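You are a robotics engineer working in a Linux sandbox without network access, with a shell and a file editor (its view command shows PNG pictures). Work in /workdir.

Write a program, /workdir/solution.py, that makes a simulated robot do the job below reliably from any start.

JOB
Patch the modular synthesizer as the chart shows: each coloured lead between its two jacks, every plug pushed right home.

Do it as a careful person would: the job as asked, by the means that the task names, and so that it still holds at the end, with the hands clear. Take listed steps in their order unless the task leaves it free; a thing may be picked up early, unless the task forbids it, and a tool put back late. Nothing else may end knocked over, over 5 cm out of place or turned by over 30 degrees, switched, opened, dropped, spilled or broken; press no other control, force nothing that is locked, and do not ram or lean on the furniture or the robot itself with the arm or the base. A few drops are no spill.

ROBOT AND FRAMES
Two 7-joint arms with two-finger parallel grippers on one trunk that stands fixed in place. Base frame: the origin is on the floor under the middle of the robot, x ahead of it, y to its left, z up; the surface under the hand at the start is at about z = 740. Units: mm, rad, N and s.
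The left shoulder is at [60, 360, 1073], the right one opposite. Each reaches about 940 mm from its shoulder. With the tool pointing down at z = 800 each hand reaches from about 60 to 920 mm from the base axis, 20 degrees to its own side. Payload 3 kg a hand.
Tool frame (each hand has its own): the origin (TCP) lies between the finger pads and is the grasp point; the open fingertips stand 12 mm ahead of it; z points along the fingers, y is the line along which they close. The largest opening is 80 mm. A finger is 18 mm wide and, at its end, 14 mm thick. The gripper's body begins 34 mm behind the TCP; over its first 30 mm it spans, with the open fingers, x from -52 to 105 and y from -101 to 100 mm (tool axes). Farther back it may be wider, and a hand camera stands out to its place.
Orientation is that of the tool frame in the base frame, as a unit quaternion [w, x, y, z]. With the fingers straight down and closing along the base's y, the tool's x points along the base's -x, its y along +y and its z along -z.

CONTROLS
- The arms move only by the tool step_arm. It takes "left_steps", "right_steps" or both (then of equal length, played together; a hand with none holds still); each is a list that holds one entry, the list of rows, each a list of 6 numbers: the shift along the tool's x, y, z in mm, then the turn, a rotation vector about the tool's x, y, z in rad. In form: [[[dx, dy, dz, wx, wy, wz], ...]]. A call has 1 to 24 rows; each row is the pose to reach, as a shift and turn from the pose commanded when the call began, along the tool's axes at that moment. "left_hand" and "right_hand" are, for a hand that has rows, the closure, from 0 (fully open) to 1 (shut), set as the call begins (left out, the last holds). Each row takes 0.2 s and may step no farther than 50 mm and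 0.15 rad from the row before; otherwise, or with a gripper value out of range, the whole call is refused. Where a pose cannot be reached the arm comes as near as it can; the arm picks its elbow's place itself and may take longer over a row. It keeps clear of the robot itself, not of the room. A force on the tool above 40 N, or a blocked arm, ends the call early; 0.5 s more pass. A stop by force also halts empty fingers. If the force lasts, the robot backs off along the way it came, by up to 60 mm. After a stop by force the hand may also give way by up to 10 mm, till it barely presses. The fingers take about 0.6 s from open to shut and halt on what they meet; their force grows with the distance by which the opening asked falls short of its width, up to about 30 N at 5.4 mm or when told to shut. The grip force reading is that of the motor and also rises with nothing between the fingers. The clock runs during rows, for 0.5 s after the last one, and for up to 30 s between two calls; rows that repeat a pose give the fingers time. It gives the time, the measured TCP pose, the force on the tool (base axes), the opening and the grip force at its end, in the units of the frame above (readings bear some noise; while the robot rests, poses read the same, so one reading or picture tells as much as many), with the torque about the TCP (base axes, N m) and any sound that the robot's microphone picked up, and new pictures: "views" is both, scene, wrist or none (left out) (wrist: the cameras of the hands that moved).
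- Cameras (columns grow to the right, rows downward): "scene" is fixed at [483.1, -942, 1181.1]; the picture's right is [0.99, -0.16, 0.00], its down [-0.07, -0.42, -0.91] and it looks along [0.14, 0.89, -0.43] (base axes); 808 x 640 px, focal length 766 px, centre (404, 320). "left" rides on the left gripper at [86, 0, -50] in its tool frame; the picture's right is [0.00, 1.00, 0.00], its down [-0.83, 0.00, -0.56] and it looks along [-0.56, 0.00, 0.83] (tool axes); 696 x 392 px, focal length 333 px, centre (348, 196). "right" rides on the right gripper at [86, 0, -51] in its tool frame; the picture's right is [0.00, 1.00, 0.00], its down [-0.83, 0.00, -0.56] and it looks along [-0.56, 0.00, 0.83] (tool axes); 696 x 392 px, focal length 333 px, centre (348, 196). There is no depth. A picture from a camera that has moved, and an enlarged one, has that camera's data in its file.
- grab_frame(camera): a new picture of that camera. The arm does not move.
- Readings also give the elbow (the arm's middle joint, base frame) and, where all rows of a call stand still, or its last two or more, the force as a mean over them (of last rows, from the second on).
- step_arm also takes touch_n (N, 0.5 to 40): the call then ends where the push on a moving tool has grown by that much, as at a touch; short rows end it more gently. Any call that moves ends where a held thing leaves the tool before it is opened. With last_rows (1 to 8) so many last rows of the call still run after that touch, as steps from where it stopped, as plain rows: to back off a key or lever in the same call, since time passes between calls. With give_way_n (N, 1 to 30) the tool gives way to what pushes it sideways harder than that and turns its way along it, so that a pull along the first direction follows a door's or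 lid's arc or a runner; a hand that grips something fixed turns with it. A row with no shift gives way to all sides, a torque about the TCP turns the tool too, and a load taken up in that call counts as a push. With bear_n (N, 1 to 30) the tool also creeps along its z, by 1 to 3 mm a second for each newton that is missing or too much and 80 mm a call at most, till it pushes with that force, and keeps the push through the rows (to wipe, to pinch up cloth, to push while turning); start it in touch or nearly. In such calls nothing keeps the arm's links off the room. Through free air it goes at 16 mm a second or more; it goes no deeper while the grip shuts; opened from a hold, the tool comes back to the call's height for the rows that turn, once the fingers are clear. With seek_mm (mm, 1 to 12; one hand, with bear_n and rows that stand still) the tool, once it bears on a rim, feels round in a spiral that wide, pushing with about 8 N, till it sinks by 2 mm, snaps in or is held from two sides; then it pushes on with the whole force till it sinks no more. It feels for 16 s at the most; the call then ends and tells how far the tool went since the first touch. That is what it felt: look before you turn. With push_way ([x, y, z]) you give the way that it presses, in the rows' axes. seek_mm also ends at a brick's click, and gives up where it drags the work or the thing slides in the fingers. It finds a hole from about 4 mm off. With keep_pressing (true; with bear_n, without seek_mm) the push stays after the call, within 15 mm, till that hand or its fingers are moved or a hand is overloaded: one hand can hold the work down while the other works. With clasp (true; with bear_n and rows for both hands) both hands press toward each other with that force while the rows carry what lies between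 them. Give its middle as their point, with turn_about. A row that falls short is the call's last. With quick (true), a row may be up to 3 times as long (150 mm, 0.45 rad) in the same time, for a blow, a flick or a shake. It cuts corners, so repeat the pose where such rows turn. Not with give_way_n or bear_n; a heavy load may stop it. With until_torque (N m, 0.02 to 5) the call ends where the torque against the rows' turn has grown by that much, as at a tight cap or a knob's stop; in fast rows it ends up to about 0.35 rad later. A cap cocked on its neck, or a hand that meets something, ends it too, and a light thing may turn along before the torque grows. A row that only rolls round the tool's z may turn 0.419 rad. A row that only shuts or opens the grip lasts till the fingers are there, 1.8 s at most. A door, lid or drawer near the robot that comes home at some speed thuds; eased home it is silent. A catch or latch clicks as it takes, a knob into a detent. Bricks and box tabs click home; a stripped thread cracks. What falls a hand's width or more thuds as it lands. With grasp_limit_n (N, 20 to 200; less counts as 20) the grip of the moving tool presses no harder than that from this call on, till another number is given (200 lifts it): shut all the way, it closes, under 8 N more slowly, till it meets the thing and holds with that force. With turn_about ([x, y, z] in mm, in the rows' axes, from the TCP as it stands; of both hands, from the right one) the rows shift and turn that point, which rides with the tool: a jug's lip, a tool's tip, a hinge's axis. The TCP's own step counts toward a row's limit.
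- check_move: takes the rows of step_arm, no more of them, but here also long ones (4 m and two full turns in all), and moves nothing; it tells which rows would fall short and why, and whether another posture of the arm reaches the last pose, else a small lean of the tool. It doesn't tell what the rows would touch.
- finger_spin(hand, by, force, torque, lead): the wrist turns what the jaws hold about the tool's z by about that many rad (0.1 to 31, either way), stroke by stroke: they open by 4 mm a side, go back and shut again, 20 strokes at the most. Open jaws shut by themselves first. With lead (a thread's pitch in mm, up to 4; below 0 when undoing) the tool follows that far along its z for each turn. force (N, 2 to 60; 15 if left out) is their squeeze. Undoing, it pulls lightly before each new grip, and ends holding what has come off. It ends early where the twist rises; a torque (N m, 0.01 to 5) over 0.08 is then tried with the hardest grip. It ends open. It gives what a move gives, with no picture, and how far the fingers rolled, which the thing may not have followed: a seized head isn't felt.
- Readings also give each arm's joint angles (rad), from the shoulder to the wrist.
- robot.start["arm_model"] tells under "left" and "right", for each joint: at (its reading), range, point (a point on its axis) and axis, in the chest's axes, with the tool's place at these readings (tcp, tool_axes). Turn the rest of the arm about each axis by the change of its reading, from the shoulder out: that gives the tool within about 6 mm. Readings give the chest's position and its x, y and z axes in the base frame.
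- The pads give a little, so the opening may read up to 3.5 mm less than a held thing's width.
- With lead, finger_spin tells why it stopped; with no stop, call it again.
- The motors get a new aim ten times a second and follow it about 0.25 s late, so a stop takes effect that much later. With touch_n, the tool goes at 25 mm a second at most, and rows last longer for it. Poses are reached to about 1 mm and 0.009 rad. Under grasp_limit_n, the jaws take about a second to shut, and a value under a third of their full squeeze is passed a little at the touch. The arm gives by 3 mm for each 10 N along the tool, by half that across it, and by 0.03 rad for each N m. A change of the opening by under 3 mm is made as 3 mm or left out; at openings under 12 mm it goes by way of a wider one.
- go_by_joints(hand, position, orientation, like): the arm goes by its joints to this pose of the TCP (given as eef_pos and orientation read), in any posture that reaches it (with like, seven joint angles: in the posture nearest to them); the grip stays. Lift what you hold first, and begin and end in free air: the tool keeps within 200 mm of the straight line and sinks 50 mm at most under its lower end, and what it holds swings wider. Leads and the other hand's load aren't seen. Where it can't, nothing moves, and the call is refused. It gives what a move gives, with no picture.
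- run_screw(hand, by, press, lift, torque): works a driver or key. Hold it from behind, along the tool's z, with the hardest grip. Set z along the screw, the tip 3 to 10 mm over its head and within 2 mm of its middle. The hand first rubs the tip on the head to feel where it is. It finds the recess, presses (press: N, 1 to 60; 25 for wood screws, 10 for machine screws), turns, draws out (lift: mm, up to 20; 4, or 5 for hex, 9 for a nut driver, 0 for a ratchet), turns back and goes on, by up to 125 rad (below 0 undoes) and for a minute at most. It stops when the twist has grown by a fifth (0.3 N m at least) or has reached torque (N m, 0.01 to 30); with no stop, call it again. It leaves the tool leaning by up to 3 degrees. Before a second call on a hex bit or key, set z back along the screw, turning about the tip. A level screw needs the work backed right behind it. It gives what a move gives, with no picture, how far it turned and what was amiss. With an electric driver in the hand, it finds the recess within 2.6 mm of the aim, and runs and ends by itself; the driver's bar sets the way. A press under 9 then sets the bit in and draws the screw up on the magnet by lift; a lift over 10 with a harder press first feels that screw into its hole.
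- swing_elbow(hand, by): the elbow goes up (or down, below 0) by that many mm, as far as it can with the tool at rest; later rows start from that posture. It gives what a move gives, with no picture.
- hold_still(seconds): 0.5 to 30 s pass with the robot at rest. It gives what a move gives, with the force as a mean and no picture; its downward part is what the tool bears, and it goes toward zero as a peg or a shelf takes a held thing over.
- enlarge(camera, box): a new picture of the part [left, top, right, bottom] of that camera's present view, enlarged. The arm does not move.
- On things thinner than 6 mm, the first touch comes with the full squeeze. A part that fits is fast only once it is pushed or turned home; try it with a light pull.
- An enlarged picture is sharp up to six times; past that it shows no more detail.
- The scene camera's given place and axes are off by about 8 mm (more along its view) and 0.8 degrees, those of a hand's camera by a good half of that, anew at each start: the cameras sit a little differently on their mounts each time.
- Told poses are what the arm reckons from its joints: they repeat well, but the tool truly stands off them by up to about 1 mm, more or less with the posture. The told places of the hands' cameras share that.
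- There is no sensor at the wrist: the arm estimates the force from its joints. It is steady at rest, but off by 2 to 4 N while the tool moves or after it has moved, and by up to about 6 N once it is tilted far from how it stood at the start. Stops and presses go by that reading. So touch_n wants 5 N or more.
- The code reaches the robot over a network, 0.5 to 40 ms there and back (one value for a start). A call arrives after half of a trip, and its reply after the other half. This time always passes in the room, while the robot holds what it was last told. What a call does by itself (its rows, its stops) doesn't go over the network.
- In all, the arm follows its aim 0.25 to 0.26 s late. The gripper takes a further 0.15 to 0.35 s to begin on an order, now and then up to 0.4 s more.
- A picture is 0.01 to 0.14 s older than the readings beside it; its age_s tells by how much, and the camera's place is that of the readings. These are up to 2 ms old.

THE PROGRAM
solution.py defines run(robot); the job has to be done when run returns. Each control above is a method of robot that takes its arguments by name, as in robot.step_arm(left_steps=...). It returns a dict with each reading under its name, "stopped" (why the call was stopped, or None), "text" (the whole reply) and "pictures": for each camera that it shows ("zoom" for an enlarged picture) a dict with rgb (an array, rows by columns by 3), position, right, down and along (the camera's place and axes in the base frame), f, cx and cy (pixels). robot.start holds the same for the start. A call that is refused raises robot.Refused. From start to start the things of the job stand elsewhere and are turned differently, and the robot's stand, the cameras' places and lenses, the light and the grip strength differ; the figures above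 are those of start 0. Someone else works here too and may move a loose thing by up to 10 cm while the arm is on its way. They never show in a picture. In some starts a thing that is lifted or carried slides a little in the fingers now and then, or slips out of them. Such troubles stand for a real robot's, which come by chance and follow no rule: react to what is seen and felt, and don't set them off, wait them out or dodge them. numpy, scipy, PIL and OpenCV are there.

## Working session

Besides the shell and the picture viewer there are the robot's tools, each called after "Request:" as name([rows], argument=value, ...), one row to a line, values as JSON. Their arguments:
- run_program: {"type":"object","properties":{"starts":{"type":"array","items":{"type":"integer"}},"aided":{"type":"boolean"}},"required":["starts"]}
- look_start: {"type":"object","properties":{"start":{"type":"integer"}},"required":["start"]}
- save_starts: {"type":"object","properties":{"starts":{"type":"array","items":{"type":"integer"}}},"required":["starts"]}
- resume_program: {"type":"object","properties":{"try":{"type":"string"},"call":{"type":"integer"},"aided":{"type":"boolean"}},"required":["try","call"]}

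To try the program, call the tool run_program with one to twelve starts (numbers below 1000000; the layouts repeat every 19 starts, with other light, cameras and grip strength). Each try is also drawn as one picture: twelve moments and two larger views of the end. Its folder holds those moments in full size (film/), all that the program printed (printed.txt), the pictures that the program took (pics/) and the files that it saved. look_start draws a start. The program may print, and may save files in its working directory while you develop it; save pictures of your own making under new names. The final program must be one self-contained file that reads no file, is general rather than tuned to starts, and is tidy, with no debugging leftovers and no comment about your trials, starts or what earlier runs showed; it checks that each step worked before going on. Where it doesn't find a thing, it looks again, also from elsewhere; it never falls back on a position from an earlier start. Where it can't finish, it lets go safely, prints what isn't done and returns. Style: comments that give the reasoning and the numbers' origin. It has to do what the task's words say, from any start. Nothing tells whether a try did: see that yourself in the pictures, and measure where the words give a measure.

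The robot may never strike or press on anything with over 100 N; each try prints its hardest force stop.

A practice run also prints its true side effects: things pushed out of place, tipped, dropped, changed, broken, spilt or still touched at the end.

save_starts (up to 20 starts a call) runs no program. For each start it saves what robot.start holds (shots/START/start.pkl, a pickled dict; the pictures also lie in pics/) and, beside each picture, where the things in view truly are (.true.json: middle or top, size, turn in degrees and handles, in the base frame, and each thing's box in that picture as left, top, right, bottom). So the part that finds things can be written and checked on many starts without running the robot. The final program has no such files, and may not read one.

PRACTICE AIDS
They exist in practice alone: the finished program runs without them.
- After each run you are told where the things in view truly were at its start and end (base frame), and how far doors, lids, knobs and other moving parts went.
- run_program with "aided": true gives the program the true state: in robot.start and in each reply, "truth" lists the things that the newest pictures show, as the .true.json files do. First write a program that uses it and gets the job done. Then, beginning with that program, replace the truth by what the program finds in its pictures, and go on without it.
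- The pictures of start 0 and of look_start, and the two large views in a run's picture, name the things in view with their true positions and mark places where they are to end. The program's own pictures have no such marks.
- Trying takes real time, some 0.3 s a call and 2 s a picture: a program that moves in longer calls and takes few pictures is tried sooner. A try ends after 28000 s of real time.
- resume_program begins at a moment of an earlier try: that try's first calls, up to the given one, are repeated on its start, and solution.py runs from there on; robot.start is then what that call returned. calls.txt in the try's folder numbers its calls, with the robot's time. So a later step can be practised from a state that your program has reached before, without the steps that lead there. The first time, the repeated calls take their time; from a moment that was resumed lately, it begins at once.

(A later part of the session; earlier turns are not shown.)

```bash
cd /workdir; sed -n 1,330p src/h_job.py
```

```text
# ---------------------------------------------------------------------------- the job

# The giver's fingers, 18 mm wide, cover this much of a plug's body; the inserter's tips stop
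# 4.5 mm short of them, which is more than the two arms' errors together.
GIVER_COVER, FINGER_GAP = 8.5, 4.5
OFFER_TILT = 40.0  # of the offered plug from the vertical: both wrists stay well inside their range
TAKE_LEAN = 10.0  # of the inserter from the plug's axis: keeps its camera off the giver's body
HANG = 345.0  # over the table, a lead held by one plug hangs free
ROUNDS, TRIES_PER_LEAD = 60, 12


class Job:
    def __init__(self, robot):
        self.arms = Arms(robot)
        self.panel = self.plan = self.chart = self.scene = None
        self.seated = set()  # the jacks that have their plug
        self.colour = self.holder = None  # the lead in work and the hand that has it
        self.tries = dict.fromkeys(HUES, 0)
        self.missed = []  # places where a grasp came up empty
        self.doubt = False  # whether a plug that was in may have come out

    # ------------------------------------------------------------------------ looking

    def look_from(self, place, yaw, lean, panel=None):
        """Both hands look from one pose, mirrored, if they reach it; yaw turns the camera outward."""
        origin, axes = (panel.origin, panel.axes) if panel else (np.zeros(3), np.eye(3))
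        goals = {hand: (origin + axes @ np.multiply(place, [1, SIDE[hand], 1]),
                        axes @ upright(-SIDE[hand] * yaw, lean)) for hand in HANDS}
        goals = {hand: goal for hand, goal in goals.items() if self.arms.spare_reach(hand, *goal) > 0}
        if goals:
            self.arms.move(goals, 230, opening=0)  # shut fingers hide least
        return [self.arms.look(hand) for hand in goals]

    def find_panel(self):
        """Find the jacks' pattern, then fit it and the cameras' mounts from nearer by."""
        arms, z = self.arms, TABLE_Z + CASE_HEIGHT
        rings = np.empty((0, 3))
        for place, lean in (((680, 200, 1030), 34), ((660, 150, 980), 10), ((540, 150, 980), 25),
                            ((720, 250, 980), 10)):
            for view in self.look_from(place, 0, lean):
                arms.gain[view.hand] = arms.gain[view.hand] * white_balance(view.rgb)
                rings = np.vstack([rings, find_rings(view, z, (400, 950), (-450, 450))])
            panel = match_panel(rings, z)
            if panel:
                break
        else:
            raise Trouble("the synthesizer was not found")
        # Different turns and leans are what tell a camera's mounting error from the panel's place.
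        views = [view for pose in (((-40, 160, 110), 0, -10), ((10, 160, 130), 0, 30),
                                   ((10, 160, 120), 85, 10), ((10, 160, 140), 170, 30),
                                   ((30, 170, 110), 170, -5))
                 for view in self.look_from(*pose, panel)]
        panel, mounts, misfit = calibrate(views, panel)
        if misfit > 0.5:  # pixels
            raise Trouble("the pictures of the panel do not agree")
        self.panel, self.plan, arms.mount = panel, panel_plan(views, panel), mounts

    def find_chart(self):
        """Read the chart: a reading with every colour stands, any other must come out twice."""
        readings = []
        for place, lean in (((-130, 160, 390), -22), ((-130, 200, 330), -30), ((-60, 150, 350), -15)):
            for view in self.look_from(place, 5, lean, self.panel):
                tiles = [self.arms.enlarge(view.hand, (column, 225), 278) for column in (170, 348, 526)]
                chart = read_chart(tiles)
                if chart and (len(chart) == len(HUES) or chart in readings):
                    self.chart = chart
                    return
                readings.append(chart)
        raise Trouble("the chart could not be read")

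    def survey(self, colours):
        """Look over the table, from more and more places until each lead has shown a plug."""
        arms, views = self.arms, []
        x = np.clip(self.panel.origin[0] - 50, 560, 680)
        for number, pose in enumerate((((x, 260, 1050), 0, 34), ((620, 260, 1050), 0, 0),
                                       ((440, 160, 1050), 0, 34), ((640, 330, 1000), 80, 25))):
            views += self.look_from(*pose)
            if number == 0:
                self.panel = track_panel(views, self.panel, self.plan)
                if arms.wall == np.inf:
                    arms.wall = find_wall(views[0], self.panel.table)
            begun = [colour for colour in self.chart if self.anchor(colour) is not None]
            self.scene = Scene(views, self.panel, begun)
            shown = [len(self.scene.plugs(colour)) for colour in colours]
            wanted = [len(self.open_jacks(colour)) if number == 0 else 1 for colour in colours]
            if np.all(np.array(shown) >= wanted):
                break

    # ------------------------------------------------------------------------ planning

    def open_jacks(self, colour):
        return [jack for jack in self.chart[colour] if jack not in self.seated]

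    def anchor(self, colour):
        """The jack that holds one plug of this lead, or None."""
        return next((jack for jack in self.chart[colour] if jack in self.seated), None)

    def clear(self, place, axes, gap=7):
        """Whether an upright hand keeps off the wall, and off the case, which is as high as its body."""
        if place[1] > self.arms.wall - 125:  # the forearm bulges that far
            return False
        if place[2] > self.panel.z:
            return self.panel.local(place)[0] < KNOBS_X - 30
        points = np.vstack([grid((low[0], high[0] + 1), (low[1], high[1] + 1), 0, 2).reshape(-1, 3)[::7]
                            for low, high in hand_boxes(40)[4:]])
        return self.panel.distance(place + points @ axes.T).min() > gap

    def grasp_cost(self, colour, grasp):
        """The lower the better; infinite if the hand can't get there."""
        above = grasp.place + 80 * UP
        if (min(self.arms.spare_reach(grasp.hand, place, grasp.axes) for place in (grasp.place, above)) < 5
                or not self.clear(grasp.place, grasp.axes)):
            return np.inf
        crowded = np.clip(6 - self.scene.room(colour, grasp.footprint()), 0, 4)
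        missed = sum(np.linalg.norm(grasp.point - point) < 12 for point in self.missed)
        cramped = max(grasp.place[1] - self.arms.wall + 180, -SIDE[grasp.hand] * grasp.place[1] - 60, 0)
        return abs(grasp.skew) / 20 + crowded + 3 * missed + cramped / 100

    def insertion_axes(self, hand, jack, cord_heading, way=None):
        """How the hand best stands over a jack with the plug upright, or None if it can't.

        The cord leaves the fingers on the side away from the camera and should point to where the
        rest of the lead is. way is the plug's axis in the tool.
        """
        way = turn("y", -TAKE_LEAN)[:, 2] if way is None else way
        sine = np.cross(way, UP)
        lean = from_rotvec(unit(sine) * np.arcsin(np.linalg.norm(sine)))
        place = self.panel.jacks[jack] + 25 * UP
        best = (np.inf, None)
        for yaw in range(-180, 180, 10):
            axes = upright(yaw) @ lean
            _, twist, strain = self.arms.attitude(hand, place, axes)
            if self.arms.spare_reach(hand, place, axes) > 10 and abs(twist - cord_heading) < best[0]:
                best = (abs(twist - cord_heading), axes)
        return best[1]

    def cord_heading(self, hand, jack, anchor):
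        """Where a plug's cord should point: to the robot, or a little in front of the other plug."""
        if anchor is None:
            return -SIDE[hand] * 180
        toward = heading(self.panel.jacks[anchor] - self.panel.jacks[jack])
        return toward + 30 * np.sign(toward)

    def best_way(self, colour, plugs, jacks, anchor):
        """The cheapest (cost, grasp, jack) that brings one of the plugs into one of the jacks."""
        best = (np.inf, None, None)
        for inserter, jack in itertools.product(HANDS, jacks):
            wanted = self.cord_heading(inserter, jack, anchor)
            if self.insertion_axes(inserter, jack, wanted) is None:
                continue
            # Working from the inserter's own side across, the cord trails behind its hand.
            other, = set(self.chart[colour]) - {jack}
            outward = SIDE[inserter] * (JACK_XY[jack, 1] - JACK_XY[other, 1]) > 0
            awkward = outward != (anchor is None)
            for plug, skew in itertools.product(plugs, (0, 15, -15, 30, -30)):
                grasp = PlugGrasp(OTHER[inserter], plug, GIVER_COVER - 9, 1, skew)
                cost = self.grasp_cost(colour, grasp) + 0.5 * awkward + 1 - plug.match
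                best = min(best, (cost, grasp, jack), key=lambda way: way[0])
        return best

    def best_hold(self, colour):
        """The cheapest (cost, grasp) that gets hold of the lead at all, by a plug or by its cord."""
        grasps = [PlugGrasp(hand, plug, BODY / 2, facing, skew)
                  for plug in self.scene.plugs(colour) for hand in HANDS for facing in (1, -1)
                  for skew in (0, 20, -20, 40, -40)]
        best = min(((self.grasp_cost(colour, grasp), grasp) for grasp in grasps),
                   key=lambda hold: hold[0], default=(np.inf, None))
        if best[0] < 2 or self.anchor(colour) is not None:
            return best
        for points in (self.scene.on_table[colour], self.scene.on_panel[colour]):
            for point in points[::len(points) // 30 + 1]:
                stretch = cord_near(points, point)
                for hand, sign, skew in itertools.product(HANDS, (1, -1), (0, 30, -30, 55, -55)):
                    if stretch:
                        grasp = Grasp(hand, stretch[0], sign * stretch[1], skew)
                        cost = self.grasp_cost(colour, grasp) + 2 + 2 * (point[2] > self.panel.z)
                        best = min(best, (cost, grasp), key=lambda hold: hold[0])
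        return best

    def landing(self, colour, anchor, hold=None):
        """The best place for a lead's loose plug while its other plug is in the jack anchor.

        There a giver can get it and, if given, the grasp hold can lay it down.
        """
        other, = set(self.chart[colour]) - {anchor}
        best = (np.inf, None)
        for angle in np.arange(-50, 51, 10):
            way = level(180 + self.panel.yaw + angle)
            # The cord goes 50 mm up from the plug and 130 down, which leaves this much to lie flat.
            plug = Plug(at_height(self.panel.jacks[anchor] + 215 * way, self.panel.table + BODY_RADIUS), way)
            line = plug.front - np.arange(-40, 61, 10)[:, None] * way
            cost = (min(self.best_way(colour, [plug], [other], anchor)[0], 9)
                    + abs(angle) / 40 - self.scene.room(colour, line) / 10)
            if hold:
                cost += min(self.grasp_cost(colour, hold.moved_to(plug, 0)), 20)
            best = min(best, (cost, plug), key=lambda landing: landing[0])
        return best[1]

    def choose(self, colours):
        """The lead to do next, with (grasp, jack); jack is None if it must be laid anew first.

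        Loops hang forward over the front row, so that row is filled first. A lead that lies on the
        panel or under the case goes before all, and one with another lead across its plugs waits.
        """
        plans = []
        for colour in colours:
            anchor = self.anchor(colour)
            cost, grasp, jack = self.best_way(colour, self.scene.plugs(colour),
                                              self.open_jacks(colour), anchor)
            if cost > 2.5:
                hold_cost, hold = self.best_hold(colour)
                if hold_cost + 2.5 < cost:
                    cost, grasp, jack = hold_cost + 0.5, hold, None
            if cost > 6 and anchor is not None:
                grasp = None
            cost += 1.5 * sum(JACK_XY[jack, 0] > 0 for jack in self.chart[colour])
            cost += 0.7 * max(self.tries[colour] - 2, 0)
            cost -= 6 * self.scene.lies_on_panel(colour) + 2 * self.scene.pinned(colour)
            plans.append((cost, colour, grasp, jack))
        return min(plans, key=lambda plan: plan[0])[1:]

    # ------------------------------------------------------------------------ picking up

    def park(self, hand):
        """Get an empty hand out of the other's way."""
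        place = np.array([430, min(self.arms.wall - 170, 440) if hand == "left" else -470, 1150])
        if np.linalg.norm(self.arms.pose(hand)[0] - place) > 20:
            self.arms.unwind(hand, place, upright(0, 10))

    def rise(self, hand, z):
        """Straight up out of whatever is round the fingers, then on to the height z."""
        arms = self.arms
        place = arms.pose(hand)[0]
        arms.go(hand, place + 45 * UP, speed=90)
        arms.go(hand, arms.within_reach(hand, at_height(place, z)), speed=150)

    def aim(self, colour, grasp, heights):
        """Look from over the grasp and correct it, since the lead may have been moved meanwhile."""
        arms, hand = self.arms, grasp.hand
        for height in heights:
            arms.go(hand, grasp.place + height * UP, grasp.axes, opening=grasp.opening)
            view = arms.look(hand)
            if grasp.plug:
                seen = [grasp.moved_to(plug, grasp.skew) for plug in find_plugs(view, colour, grasp.floor)
                        if plug.way @ grasp.plug.way > 0.5]
            else:
                points = view.on_plane(np.argwhere(view.mask(colour))[:, ::-1], grasp.point[2])
                stretch = cord_near(points, grasp.point)
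                seen = [Grasp(hand, stretch[0], grasp.way, grasp.skew)] if stretch else []
            new = min(seen, key=lambda new: np.linalg.norm(new.point - grasp.point), default=None)
            if new is None or np.linalg.norm(new.point - grasp.point) > 20:
                if height > heights[-1]:
                    continue  # a loop may hide it from up here
                raise Trouble(f"the {colour} lead is not where it was")
            settled = np.linalg.norm(new.point - grasp.point) < 5 and new.way @ grasp.way > 0.98
            grasp = new
            if not self.clear(grasp.place, grasp.axes, 3):
                raise Trouble(f"the {colour} lead is too close to the case")
            if settled and height == heights[-1]:
                break
        return grasp

    def straddle(self, colour, grasp):
        """Bring the open fingers down to the table, one on each side of the lead.

        If one of them lands on something, as on the lead's other plug, they come down in front of
        the pin instead and slide back along the plug, which pushes its neighbour away.
        """
        arms, hand = self.arms, grasp.hand
        past_pin = grasp.back + PIN + 9 + 8 if grasp.plug else None  # half a finger, and 8 to spare
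        for run_up in (0, past_pin, past_pin + 25) if grasp.plug else (0,):
            grasp = self.aim(colour, grasp, (35,) if run_up else (80, 35, 35))
            place = grasp.place + (run_up and run_up * unit(at_height(grasp.plug.way, 0)))
            if not self.clear(place, grasp.axes, 3):
                break
            arms.go(hand, place + 15 * UP, grasp.axes, speed=80)
            arms.go(hand, place - 4 * UP, speed=15, touch_n=6)
            z = arms.pose(hand)[0][2]
            if z < place[2] + 2.4:  # on a cord it would be 4 mm
                if run_up:
                    arms.go(hand, at_height(place, z + 1.2), speed=25)
                    arms.go(hand, at_height(grasp.place, z + 1.2), speed=30)
                return grasp
        raise Trouble(f"the fingers find no room beside the {colour} lead")

    def pick(self, colour, grasp):
        """Take hold of a lead, and lift it unless its other plug is in. Returns the grasp as made."""
        arms, hand = self.arms, grasp.hand
        self.park(OTHER[hand])
        arms.go(hand, grasp.place + 190 * UP, grasp.axes)  # over the loops that stand on the panel
        self.missed.append(grasp.point)
        grasp = self.straddle(colour, grasp)
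        width = arms.grip(hand, 0)
        if not (8.5 if grasp.plug else 0.7) < width < 12.5:
            arms.grip(hand, grasp.opening)
            raise Trouble(f"the fingers closed to {width:.1f} mm, which is not the {colour} lead")
        self.missed.pop()
        self.holder = hand
        if self.scene.pinned(colour) and grasp.floor < self.panel.z - 10:
            self.hold_case(OTHER[hand], grasp.place)
            self.draw_out(grasp)
            self.lift(hand, stay=True)
            self.rise(OTHER[hand], self.panel.z + 200)
            self.park(OTHER[hand])
        if self.anchor(colour) is None:
            self.lift(hand)
        return grasp

    def hold_case(self, hand, beside):
        """Press the case down, since a cord that is caught under it can drag it along.

        The shut fingers go between the jacks and the knobs, on a seam of the 68 mm modules that is
        a hand's breadth away from the other hand, which is at beside.
        """
        arms, panel = self.arms, self.panel
        seam = np.clip(SIDE[hand] * panel.local(beside)[1] + 200, 0, 136)
        spot = panel.origin + panel.axes @ [65, SIDE[hand] * 68 * np.ceil(seam / 68), FINGERTIP]
        arms.go(hand, spot + 150 * UP, upright(panel.yaw), opening=0)
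        arms.go(hand, spot + 8 * UP, speed=90)
        unloaded = arms.force(hand)
        arms.go(hand, spot - 3 * UP, speed=15, touch_n=6)
        arms.press(hand, 26, 8, unloaded)

    def draw_out(self, grasp):
        """Draw a lead out from under the case, low and along its plug: across, the grip is weak."""
        arms, hand = self.arms, grasp.hand
        start = arms.pose(hand)[0] + 14 * UP  # over the other leads' plugs
        away = heading(grasp.way) if grasp.plug and grasp.way[0] < 0 else 180
```

```bash
cd /workdir; sed -n 331,760p src/h_job.py
```

```text
        best = (-np.inf, start)
        for swerve in (0, 15, -15, 30, -30, 50, -50):
            # Pulled by one end, a loop 130 mm deep needs twice that.
            for length in range(20, 261, 20):
                place = start + length * level(away + swerve)
                if not (self.clear(place, grasp.axes) and place[0] > 260
                        and min(SIDE[hand] * start[1] - 20, 40) < SIDE[hand] * place[1] < 520
                        and arms.spare_reach(hand, place, grasp.axes) > -30):
                    break
                best = max(best, (length - abs(swerve), place), key=lambda pull: pull[0])
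        arms.go(hand, start, speed=60)
        arms.go(hand, best[1], speed=90)

    def lift(self, hand, stay=False):
        """Lift a lead till it hangs free and, unless told to stay, bring it in front of the case."""
        arms = self.arms
        x, y, _ = arms.pose(hand)[0]
        y = SIDE[hand] * np.clip(SIDE[hand] * y, -80, 450)
        place = arms.within_reach(hand, (max(x, 420), y, self.panel.table + HANG))
        front = min(place[0], self.panel.jacks[:, 0].min() - 100)
        for goal in (place,) if stay else (place, (front, *place[1:])):
            if np.linalg.norm(arms.pose(hand)[0] - goal) > 10:
                arms.go(hand, goal, speed=150)

    def put_down(self, hand, place, axes):
        """Take what the hand holds to this place on the table, and let go of it there."""
        arms, table = self.arms, self.panel.table
        arms.go(hand, at_height(place, table + 65), axes, speed=130)
        arms.go(hand, at_height(place, table + 16), speed=25, touch_n=6)
        arms.grip(hand, 30)
        self.holder = None
        arms.go(hand, at_height(place, table + 220))

    def lay_out(self, hand, colour):
        """Lay the lead across the free table in front of the case, its far plug toward a giver."""
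        front = self.panel.jacks[:, 0].min()
        lines = [np.linspace([front - ahead, -80 * SIDE[hand], 0], [front - ahead, 220 * SIDE[hand], 0], 16)
                 for ahead in (160, 130, 190, 220)]
        line = max(lines, key=lambda line: self.scene.room(colour, line))
        if SIDE[hand] * self.panel.jacks[list(self.chart[colour]), 1].sum() < 0:
            line = line[::-1]  # this hand will be the giver
        self.arms.unwind(hand, at_height(line[0], self.panel.table + HANG), upright(0))
        self.put_down(hand, line[-1], upright(0))

    def drag_out(self, colour, grasp):
        """Lay the loose plug of a lead whose other plug is in where a giver gets it."""
        laid = grasp.moved_to(self.landing(colour, self.anchor(colour), grasp), 0)
        self.arms.go(grasp.hand, grasp.place + 70 * UP, speed=100)
        self.put_down(grasp.hand, laid.place, laid.axes)

    # ------------------------------------------------------------------------ handing over

    def hand_over(self, giver, colour):
        """The other hand takes the plug from behind. Returns its pose in that hand."""
        arms, inserter, anchor = self.arms, OTHER[giver], self.anchor(colour)
        if anchor is None:
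            point = np.array([min(self.panel.origin[0] - 130, 540), 0.0, self.panel.table + HANG])
        else:
            # In front of the plug that is in, and near enough for the cord to stay slack.
            point = self.panel.origin + self.panel.axes @ [-115, JACK_XY[anchor, 1] + 40 * SIDE[giver], 140]
            point[1] = SIDE[giver] * min(SIDE[giver] * point[1], 100)
            arms.go(giver, arms.pose(giver)[0] + [15, 0, 130], speed=150)
        outward = SIDE[giver] * unit(np.cross(UP, point))  # square to the way from the trunk
        sine, cosine = np.sin(np.radians(OFFER_TILT)), np.cos(np.radians(OFFER_TILT))
        way, normal = outward * sine - UP * cosine, outward * cosine + UP * sine
        offer = np.stack([way, np.cross(way, normal), -normal], 1)
        take = np.stack([normal, np.cross(way, normal), way], 1) @ turn("y", TAKE_LEAN)
        expected = Plug([GIVER_COVER - 9, 0, FINGERTIP - BODY_RADIUS], [1, 0, 0])
        arms.unwind(giver, point - offer @ expected.front, offer)
        expected = expected.carried_by(arms.pose(giver))

        # Two views with one orientation: what is left of the mount's error then nearly cancels.
        views = []
        for side in (-100, 100):
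            arms.go(inserter, expected.front + take @ [0, side * np.sign(take[0, 1]), -125], take, opening=32)
            views.append(arms.look(inserter, expected.middle, 90))

        def doubts(plug):
            return [*(plug.front - expected.front) / 8, *(plug.way - expected.way) / 0.2]

        guesses = [Plug(expected.front + slid * way, way) for slid in (0, 5, -5)]
        plug = max((fit_plug(views, colour, guess, doubts, 5.0) for guess in guesses),
                   key=lambda plug: plug.match)
        cover = plug.seen_from(arms.pose(giver)).front[0] + 9
        if plug.match < 0.5 or cover > 13 or plug.way @ way < np.cos(np.radians(16)):
            raise Trouble(f"the {colour} plug does not sit right in the {giver} hand")

        # The pads then touch the body from 5 mm ahead of the TCP, 7 mm to either side.
        back = max(cover, GIVER_COVER) + FINGER_GAP + 7
        place = plug.front - back * plug.way - 5 * take[:, 2]
        arms.go(inserter, place - 45 * way + 15 * normal)  # from above: the cord droops below
        arms.go(inserter, place - 8 * way + 3 * normal, speed=60)
        arms.go(inserter, place, speed=20, touch_n=8)
        held = plug.seen_from(arms.pose(inserter))
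        width = arms.grip(inserter, 0)
        if not 8.5 < width < 12.0 or held.front[2] > 31:
            arms.grip(inserter, 32)
            arms.go(inserter, place - 100 * way)
            raise Trouble(f"the {inserter} hand did not get the {colour} plug")
        self.holder = inserter
        arms.grip(giver, 30)
        arms.go(giver, arms.pose(giver)[0] + 100 * normal + 50 * way, speed=120)
        self.park(giver)
        return Plug(held.front * [1, 0, 1], held.way * [1, 0, 1])

    # ------------------------------------------------------------------------ plugging in

    def trail(self, hand, colour, jack, held):
        """Bring the first plug over its jack so that the second lies down where a giver gets it."""
        arms, landing = self.arms, self.landing(colour, jack)
        wanted = -SIDE[hand] * 180 + wrap(heading(landing.way) - 180)
        axes = self.insertion_axes(hand, jack, wanted, held.way)
        if axes is None:
            raise Trouble(f"the {hand} hand can't reach the {colour} jack")
        arms.go(hand, at_height(landing.front - 15 * landing.way, self.panel.table + HANG), axes, speed=150)
        arms.go(hand, at_height(landing.front - 15 * landing.way, self.panel.table + HANG - 50), speed=100)
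        return axes

    def see_held(self, view, colour, held):
        """The plug's pose in the hand. The jaws centre it; it can only slide or swing between them."""
        def doubts(plug):
            seen = plug.seen_from(view.tool)
            shift = seen.middle - held.middle
            slid = shift @ held.way
            return [slid / 4, *(shift - slid * held.way) / 0.7, *(seen.way - held.way) / 0.05]

        guesses = [Plug(held.front + slid * held.way, held.way) for slid in (0, 4, -4)]
        plug = max((fit_plug([view], colour, guess.carried_by(view.tool), doubts) for guess in guesses),
                   key=lambda plug: plug.match)
        if plug.match < 0.4 and self.arms.opening(view.hand) < 8:
            raise Trouble(f"the {colour} plug is no longer in the hand")
        return plug.seen_from(view.tool) if plug.match > 0.4 else held

    def see_jack(self, view, jack):
        """The jack's place by its own ring, else by the rings round it, else by the panel's fit."""
        jacks = self.panel.jacks
        sighted = {index: pixel for index, pixel in zip(*sight_jacks(view, self.panel))
                   if index not in self.seated}
        offsets = {index: view.on_plane(pixel, self.panel.z) - jacks[index] for index, pixel in sighted.items()}
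        return jacks[jack] + offsets.get(jack, np.median(list(offsets.values()) or [0.0], axis=0))

    def insert(self, hand, colour, jack, held, axes):
        arms = self.arms
        arms.go(hand, self.panel.jacks[jack] + 70 * UP - axes @ held.tip, axes, speed=110)  # over the plugs
        panel, self.panel = self.panel, track_panel([arms.look(hand)], self.panel, self.plan)
        target, snaps = self.panel.jacks[jack], arms.count("snap")
        if self.panel is not panel:
            arms.go(hand, target + 70 * UP - axes @ held.tip, speed=80)
        for attempt in range(4):
            arms.go(hand, target + 16 * UP - axes @ held.tip, axes, speed=80)
            view = arms.look(hand, target + 15 * UP, 130)
            held, target = self.see_held(view, colour, held), self.see_jack(view, jack)
            now = arms.pose(hand)[1]
            arms.go(hand, target + 3 * UP - now @ held.tip, speed=40)
            arms.call("step_arm", **{hand + "_steps": [[[0.0] * 6] * 4]}, bear_n=12,
                      seek_mm=4 + attempt, push_way=(-UP @ now).tolist())
            view = arms.look(hand, target + 10 * UP, 80)
            held = self.see_held(view, colour, held)
            miss = held.carried_by(view.tool).tip - target
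            log("    insert", colour, jack, "snap", arms.count("snap") > snaps, "proud", round(miss[2] + PIN, 2), "off", miss, "match", round(held.match, 2))
            if -PIN - 4 < miss[2] < -2.5 and np.linalg.norm(miss[:2]) < 4:
                break
        else:
            arms.go(hand, arms.pose(hand)[0] + 70 * UP, speed=80)
            raise Trouble(f"the {colour} plug did not go into its jack")
        proud = miss[2] + PIN
        arms.press(hand, HOME_FORCE if arms.count("snap") > snaps else 24, proud + 3, arms.force(hand))
        arms.grip(hand, 19)
        self.holder = None
        self.seated.add(jack)
        log("NOTE pressed", arms.count("snap") > snaps)
        if arms.count("snap") == snaps:
            self.press_home(hand, target, min(proud, 5))
        self.rise(hand, self.panel.z + 195)

    def press_home(self, hand, jack_place, proud):
        """Push on a standing plug's shoulder with the fingers shut round its sleeve: that can't slide."""
        arms = self.arms
        axes = upright(heading(-arms.pose(hand)[1][:, 0]))
        arms.go(hand, jack_place + (max(proud, 0) + BODY + FINGERTIP + 1.5) * UP, axes, speed=60, opening=19)
        unloaded = arms.force(hand)
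        arms.grip(hand, 0)
        arms.press(hand, 30, proud + 6, unloaded)
        arms.grip(hand, 19)
        log("NOTE home", arms.heard[-1:])

    def reach_over(self, jack):
        """Bring the nearer hand over a plug that is in, fingers open. Returns it and its axes."""
        arms, target = self.arms, self.panel.jacks[jack]
        hand = "left" if target[1] > 0 else "right"
        axes = self.insertion_axes(hand, jack, -SIDE[hand] * 180)
        if axes is None:
            raise Trouble("no hand reaches the jack")
        self.park(OTHER[hand])
        arms.go(hand, target + [-30, 0, 170], axes, opening=22)
        arms.go(hand, target + 75 * UP - 5 * axes[:, 2], speed=100)
        return hand, axes

    def unplug(self, colour, jack):
        """Pull a lead's one plug out again and lift the lead. Returns the hand and the plug in it."""
        arms, target = self.arms, self.panel.jacks[jack]
        hand, axes = self.reach_over(jack)
        place = target + (GIVER_COVER + FINGER_GAP + 7) * UP - 5 * axes[:, 2]
        arms.go(hand, place, speed=25, touch_n=10)
        held = Plug(target, -UP).seen_from(arms.pose(hand))
        if not 8.5 < arms.grip(hand, 0) < 12.5:
            self.doubt = True
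            raise Trouble(f"the {colour} plug could not be gripped in its jack")
        self.holder = hand
        self.seated.discard(jack)
        arms.go(hand, place + 30 * UP, speed=30)
        self.lift(hand)
        return hand, held

    def check_plugs(self):
        """Look at the plugs that are in: from behind, where no cord hangs, then from the front.

        One that is out is to be done again, one that stands proud is pressed home. Returns whether
        all were right.
        """
        unsure = {jack: colour for colour, pair in self.chart.items() for jack in pair if jack in self.seated}
        proud, places, shown = {}, {}, dict.fromkeys(unsure, 0.0)
        for pose in (((50, 150, 130), 180, 5), ((-50, 150, 130), 0, 0), ((20, 200, 130), 110, 5)):
            for view in self.look_from(*pose, self.panel) if unsure else ():
                for jack in [jack for jack in unsure if SIDE[view.hand] * JACK_XY[jack, 1] > -30]:
                    colour, place = unsure[jack], self.see_jack(view, jack)
                    close = self.arms.look(view.hand, place + 15 * UP, 90)
                    plug = fit_standing(close, colour, place)
                    axis = place + np.arange(4.0, BODY)[:, None] * UP
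                    shown[jack] = max(shown[jack], close.sample(close.mask(colour), axis).mean())
                    log("    check", jack, colour, round(plug.match, 2), plug.front - place, round(shown[jack], 2))
                    if plug.match > 0.6:
                        proud[jack], places[jack] = plug.front[2] - self.panel.z, place
                        del unsure[jack]
        out = {jack for jack in unsure if shown[jack] < 0.4}
        self.seated -= out
        self.doubt = False
        loose = [jack for jack in proud if proud[jack] > 2.0]
        for jack in loose:
            hand = self.reach_over(jack)[0]
            self.press_home(hand, places[jack], proud[jack])
            self.rise(hand, self.panel.z + 195)
        return not out and not loose

    # ------------------------------------------------------------------------ the whole

    def advance(self, colours):
        """One round: plug one plug in, or lay one lead where that will be possible."""
        begun = [colour for colour in colours if self.anchor(colour) is not None]
        colours = begun[:1] or colours
        self.survey(colours)
        colour, grasp, jack = self.choose(colours)
        self.colour, anchor = colour, self.anchor(colour)
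        self.tries[colour] += 1
        log("ROUND", colour, "anchor", anchor, "jack", jack, grasp and (grasp.hand, grasp.point, round(heading(grasp.way)), grasp.skew, bool(grasp.plug)), "pinned", self.scene.pinned(colour))
        if grasp is None and anchor is None:
            raise Trouble(f"the {colour} lead lies nowhere that a hand can take it")
        if grasp is None:
            jack = anchor
            hand, held = self.unplug(colour, jack)
            anchor = None
        else:
            grasp = self.pick(colour, grasp)
            if jack is None:
                return self.lay_out(grasp.hand, colour) if anchor is None else self.drag_out(colour, grasp)
            hand, held = OTHER[grasp.hand], self.hand_over(grasp.hand, colour)
        if anchor is None:
            axes = self.trail(hand, colour, jack, held)
        else:
            axes = self.insertion_axes(hand, jack, self.cord_heading(hand, jack, anchor), held.way)
            if axes is None:
                raise Trouble(f"the {hand} hand can't reach the {colour} jack")
        self.insert(hand, colour, jack, held, axes)

    def withdraw(self, hand):
        """Put down what the hand holds, or just open it, and get it up and out of the way."""
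        arms = self.arms
        place, axes = arms.pose(hand)
        if hand == self.holder and arms.opening(hand) > 0.7:
            anchor = self.anchor(self.colour)
            if anchor is None:
                self.lift(hand)
                self.lay_out(hand, self.colour)
            else:
                arms.go(hand, at_height(place, max(place[2], self.panel.z + 110)), speed=80)
                ahead = -self.panel.axes[:, 0]
                arms.unwind(hand, self.panel.jacks[anchor] + 140 * ahead + 110 * UP, upright(0))
                self.put_down(hand, self.panel.jacks[anchor] + 205 * ahead, upright(0))
        elif place[2] < 1130:
            arms.grip(hand, max(arms.opening(hand), 20))
            arms.go(hand, place - 50 * axes[:, 2], speed=80)
            arms.go(hand, arms.within_reach(hand, at_height(arms.pose(hand)[0], max(place[2] + 30, 1000))))
        self.park(hand)

    def recover(self):
        """After trouble, free both hands: the empty one first, as it may be in the other's way."""
        for hand in sorted(HANDS, key=lambda hand: hand == self.holder):
            for _ in range(3):
                try:
                    self.withdraw(hand)
                    break
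                except (Trouble, self.arms.robot.Refused) as trouble:
                    log("TROUBLE in recovery", trouble)
                    self.holder = None if hand == self.holder else self.holder
        self.holder = None

    def left_to_do(self):
        return [colour for colour in self.chart if self.open_jacks(colour)]

    def patch(self):
        """Work through the leads, and stop once a look at all plugs finds nothing to put right."""
        for _ in range(ROUNDS):
            colours = [colour for colour in self.left_to_do() if self.tries[colour] < TRIES_PER_LEAD]
            pops = self.arms.count("pop")
            try:
                if self.doubt or not colours:
                    if self.check_plugs() and not colours:
                        return
                else:
                    self.advance(colours)
            except (Trouble, self.arms.robot.Refused) as trouble:
                log("TROUBLE", trouble, "|", [l for l in self.arms.state["text"].splitlines() if not l.startswith(("left_", "right_", "chest"))])
                snap("trouble")
                self.recover()
            self.doubt |= self.arms.count("pop") > pops

    def run(self):
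        self.find_panel()
        log("PANEL", self.panel.origin, self.panel.yaw, {h: (m[:3], np.degrees(m[3:])) for h, m in self.arms.mount.items()})
        self.find_chart()
        self.patch()
        log("WALL", self.arms.wall)
        for hand in HANDS:
            self.park(hand)


def run(robot):
    Job(robot).run()
```

```bash
cd /workdir; cat src/g_scene.py; cat dev/dbg.py dev/x2.py dev/sum.py
```

```text
# ---------------------------------------------------------------------------- the loose leads

class Scene:
    """What views from above show of the leads: the places each covers, and its lying plugs."""

    def __init__(self, views, panel, begun):
        self.views, self.panel, self.begun = views, panel, begun
        self.on_table, self.on_panel, self._plugs = {}, {}, {}
        for colour in HUES:
            low, high = [], []
            for view in views:
                pixels = np.argwhere(view.mask(colour))[:, ::-1]
                rays = np.array([view.on_plane(pixels, z) for z in
                                 np.linspace(panel.table + CORD_RADIUS, panel.z + CORD_RADIUS, 6)])
                gaps = panel.distance(rays)
                low.append(rays[0][(gaps.min(0) > 3) & panel.in_work_area(rays[0])])
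                high.append(rays[-1][gaps[-1] < -16])  # inside the cheeks, which are brown
            self.on_table[colour], self.on_panel[colour] = np.vstack(low), np.vstack(high)

    def plugs(self, colour):
        """The lead's plugs that lie on the table or the panel, each from the view that fits best."""
        if colour not in self._plugs:
            found = [plug for view in self.views for plug in find_plugs(view, colour, self.panel.table)
                     if self.panel.distance(plug.front) > 0 and self.panel.in_work_area(plug.front)]
            if self.lies_on_panel(colour):
                found += [plug for view in self.views for plug in find_plugs(view, colour, self.panel.z)
                          if self.panel.distance(plug.front) < -16 and plug.match > 0.75]
            self._plugs[colour] = []
            for plug in sorted(found, key=lambda plug: -plug.match):
                if all(np.linalg.norm(plug.middle - known.middle) > 18 for known in self._plugs[colour]):
                    self._plugs[colour].append(plug)
        return self._plugs[colour][:2]

    def lies_on_panel(self, colour):
        return colour not in self.begun and len(self.on_panel[colour]) > 100  # pixels: 30 mm of cord

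    def room(self, colour, points):
        """How near the other leads come to the points; more than 40 mm counts as 40."""
        others = np.vstack([self.on_table[other] for other in HUES if other != colour])
        if len(others) < 5:
            return 40.0
        # The fifth nearest, since single pixels may be grain.
        return min(cKDTree(others[:, :2]).query(np.atleast_2d(points)[:, :2], 5)[0][:, -1].min(), 40.0)

    def pinned(self, colour):
        """Whether the lead comes so close to the case that it may run on underneath."""
        return colour not in self.begun and (self.panel.distance(self.on_table[colour]) < 12).sum() > 3


def find_wall(view, z):
    """The y at which the table ends on the left; a wall stands there, within the elbow's reach."""
    points = grid((380, 620), (470, 700), z, 2.0)
    profile = np.median(view.sample(view.brightness(), points), axis=0)
    profile = profile[view.inside(points, 2).all(0)]
    steps = np.abs(profile[4:] - profile[:-4])
    return points[0, steps.argmax() + 2 if steps.max() > 0.1 else len(profile) - 1, 1]


def cord_near(points, point):
    """The middle and the way of the stretch of cord within 12 mm of point, or None."""
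    near = points[np.linalg.norm(points - point, axis=1) < 12]
    if len(near) < 12:
        return None
    _, spread, ways = np.linalg.svd(near - near.mean(0), full_matrices=False)
    return (near.mean(0), ways[0]) if spread[0] > 1.8 * spread[1] else None


class Grasp:
    """Fingers straight down round a point of a lead; way is where the camera's side then points.

    A skew turns the hand away from that. It needs a wider opening, and the closing jaws then turn
    the lead into line.
    """

    def __init__(self, hand, point, way, skew, radius=CORD_RADIUS):
        self.hand, self.skew, self.plug = hand, skew, None
        self.point, self.way = np.array(point, float), unit(at_height(way, 0))
        self.axes = upright(heading(-self.way) + skew)
        self.opening = 20 + 22 * np.tan(np.radians(abs(skew)))
        self.floor = point[2] - radius
        self.place = at_height(point, self.floor + FINGERTIP)

    def footprint(self):
        half = self.opening / 2 + 14
        return self.place + grid((-9, 10), (-half, half + 1), 0, 3).reshape(-1, 3) @ self.axes.T


class PlugGrasp(Grasp):
    """A grasp this far back from a plug's front face, the camera on the pin's side (1) or not (-1)."""

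    def __init__(self, hand, plug, back, facing, skew):
        super().__init__(hand, plug.front - back * plug.way, facing * plug.way, skew, BODY_RADIUS)
        self.plug, self.back, self.facing = plug, back, facing

    def moved_to(self, plug, skew):
        return PlugGrasp(self.hand, plug, self.back, self.facing, skew)


# ============================================================================ development only
import pickle, time, traceback
np.set_printoptions(precision=1, suppress=True, linewidth=250, legacy="1.25")
_count = itertools.count()
_view, _call, _run = Arms.view, Arms.call, run
_log = open("log.txt", "w")
def log(*a): print(*a, file=_log, flush=True)
def _dbg_view(self, hand, picture):
    v = _view(self, hand, picture)
    v.n = next(_count)
    p = dict(picture); p["rgb"] = cv2.imencode(".jpg", np.asarray(p["rgb"]), [cv2.IMWRITE_JPEG_QUALITY, 98, cv2.IMWRITE_JPEG_SAMPLING_FACTOR, cv2.IMWRITE_JPEG_SAMPLING_FACTOR_444])[1]
    who = [f.name for f in traceback.extract_stack()[:-1] if f.name not in ("look", "enlarge", "<listcomp>", "look_from")][-1]
    job = globals().get("_job")
    pickle.dump(dict(picture=p, hand=hand, tool=v.tool, mount=self.mount[hand], gain=self.gain[hand], solids=v.solids,
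                     panel=job and job.panel and (job.panel.origin, job.panel.yaw), colour=job and job.colour,
                     truth=self.state.get("truth"), who=who, call=getattr(self, "calls", 0)), open(f"v{v.n:03d}.pkl", "wb"))
    log(f"    v{v.n:03d} {hand} {who} f={v.f:.0f}")
    return v
def _dbg_call(self, control, **kw):
    self.calls = getattr(self, "calls", 0) + 1
    r = _call(self, control, **kw)
    if control not in ("grab_frame", "enlarge"):
        who = [f.name for f in traceback.extract_stack()[:-1] if f.name not in ("go", "move", "step", "grip")][-1]
        opts = {k: (round(v, 2) if isinstance(v, float) else v) for k, v in kw.items() if not k.endswith("_steps") and k not in ("push_way", "like", "position", "orientation")}
        heard = [l for l in r["text"].split("\n") if l.startswith("heard") or "since the first touch" in l]
        for h in HANDS:
            if h + "_steps" in kw or kw.get("hand") == h:
                log(f"    c{self.calls} t={r['time_s']} {who} {h[0].upper()} p={np.array(r[h+'_eef_pos'])} F={np.array(r[h+'_wrist_force'])} op={r[h+'_opening']}"
                    f" q={np.array(r[h+'_joint angles'])} ey={r[h+'_elbow'][1]:.0f} {opts or ''} {heard or ''} {(r['stopped'] or '')[:130]}")
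    return r
Arms.view, Arms.call = _dbg_view, _dbg_call
def snap(tag=""):
    p = _job.arms.call("grab_frame", camera="scene")["pictures"]["scene"]
    cv2.imwrite(f"s{_job.arms.calls:04d}_{tag}.jpg", np.asarray(p["rgb"])[..., ::-1])
def _after(name):
    f = getattr(Job, name)
    def g(self, *a, **k):
        r = f(self, *a, **k); snap(name); return r
    g.__name__ = name; setattr(Job, name, g)
_advance = Job.advance
class _Stop(BaseException): pass
def _dbg_advance(self, colours):
    self.rounds = getattr(self, "rounds", 0) + 1
    if self.rounds > MAX_ROUNDS: raise _Stop()
    pickle.dump(dict(panel=(self.panel.origin, self.panel.yaw), plan=self.plan, wall=self.arms.wall, chart=self.chart, seated=self.seated, tries=self.tries, mount=self.arms.mount, gain=self.arms.gain),
                open(f"state{self.arms.calls:04d}.pkl", "wb"))
    log(f"== round {self.rounds} after call {self.arms.calls}, real {time.time() - _t0:.0f} s, cpu {time.process_time():.0f} s, seated {sorted(self.seated)}")
    return _advance(self, colours)
Job.advance = _dbg_advance
_init = Job.__init__
def _dbg_init(self, robot):
    global _job
    _init(self, robot); _job = self
Job.__init__ = _dbg_init
MAX_ROUNDS = 99
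def run(robot):
    global _t0
    _t0 = time.time()
    try:
        _run(robot)
    except _Stop:
        pass
    except BaseException:
        log(traceback.format_exc()); print("CRASH", traceback.format_exc()[-300:])
    log("END seated", sorted(_job.seated), f"real {time.time() - _t0:.0f} s")
    print("seated", len(_job.seated))
for _n in ("insert",): _after(_n)
import sys,re
for run in sys.argv[1:]:
    print('####',run)
    out=[];cur=''
    for l in open(f'/workdir/runs/{run}/log.txt'):
        l=l.rstrip()
        if l.startswith('== round'):
            m=re.match(r'== round (\d+) after call (\d+)',l); out.append(cur); cur=f'r{m[1]} c{m[2]}'
        elif l.startswith('ROUND'):
            l=re.sub(r'array\(|\)|\(|,|\'|\[|\]','',l[6:]); l=re.sub(r'\.\d*','',l); l=re.sub(r' +',' ',l).replace('anchor ','a').replace('jack ','j').replace('None','-').replace('pinned False','').replace('pinned True','PIN').replace('True','plug').replace('False','cord').replace('left','L').replace('right','R')
            cur+=' '+l
        elif l.startswith('TROUBLE'): cur+=' !! '+l[8:].split(' | ')[0].split(';')[0][:80]
        elif l.startswith('    insert'):
            m=re.search(r'snap (\w+) proud (\S+)',l); cur+=f' [in {m[1][0]} {m[2]}]'
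        elif l.startswith('    check'):
            p=l.split(); m=re.search(r'(\S+)\s*\]',l); 
            if float(p[3])<.6 or abs(float(m[1]))>1.5: cur+=f' (chk {p[1]} m{p[3]} z{m[1]} s{p[-1]})'
        elif l.startswith('NOTE'): cur+=' {'+l[5:]+'}'
        elif l.startswith(('END','Traceback','WALL','PANEL')): out.append(cur); cur=l[:60]
    out.append(cur); print('\n'.join(o for o in out if o))
```

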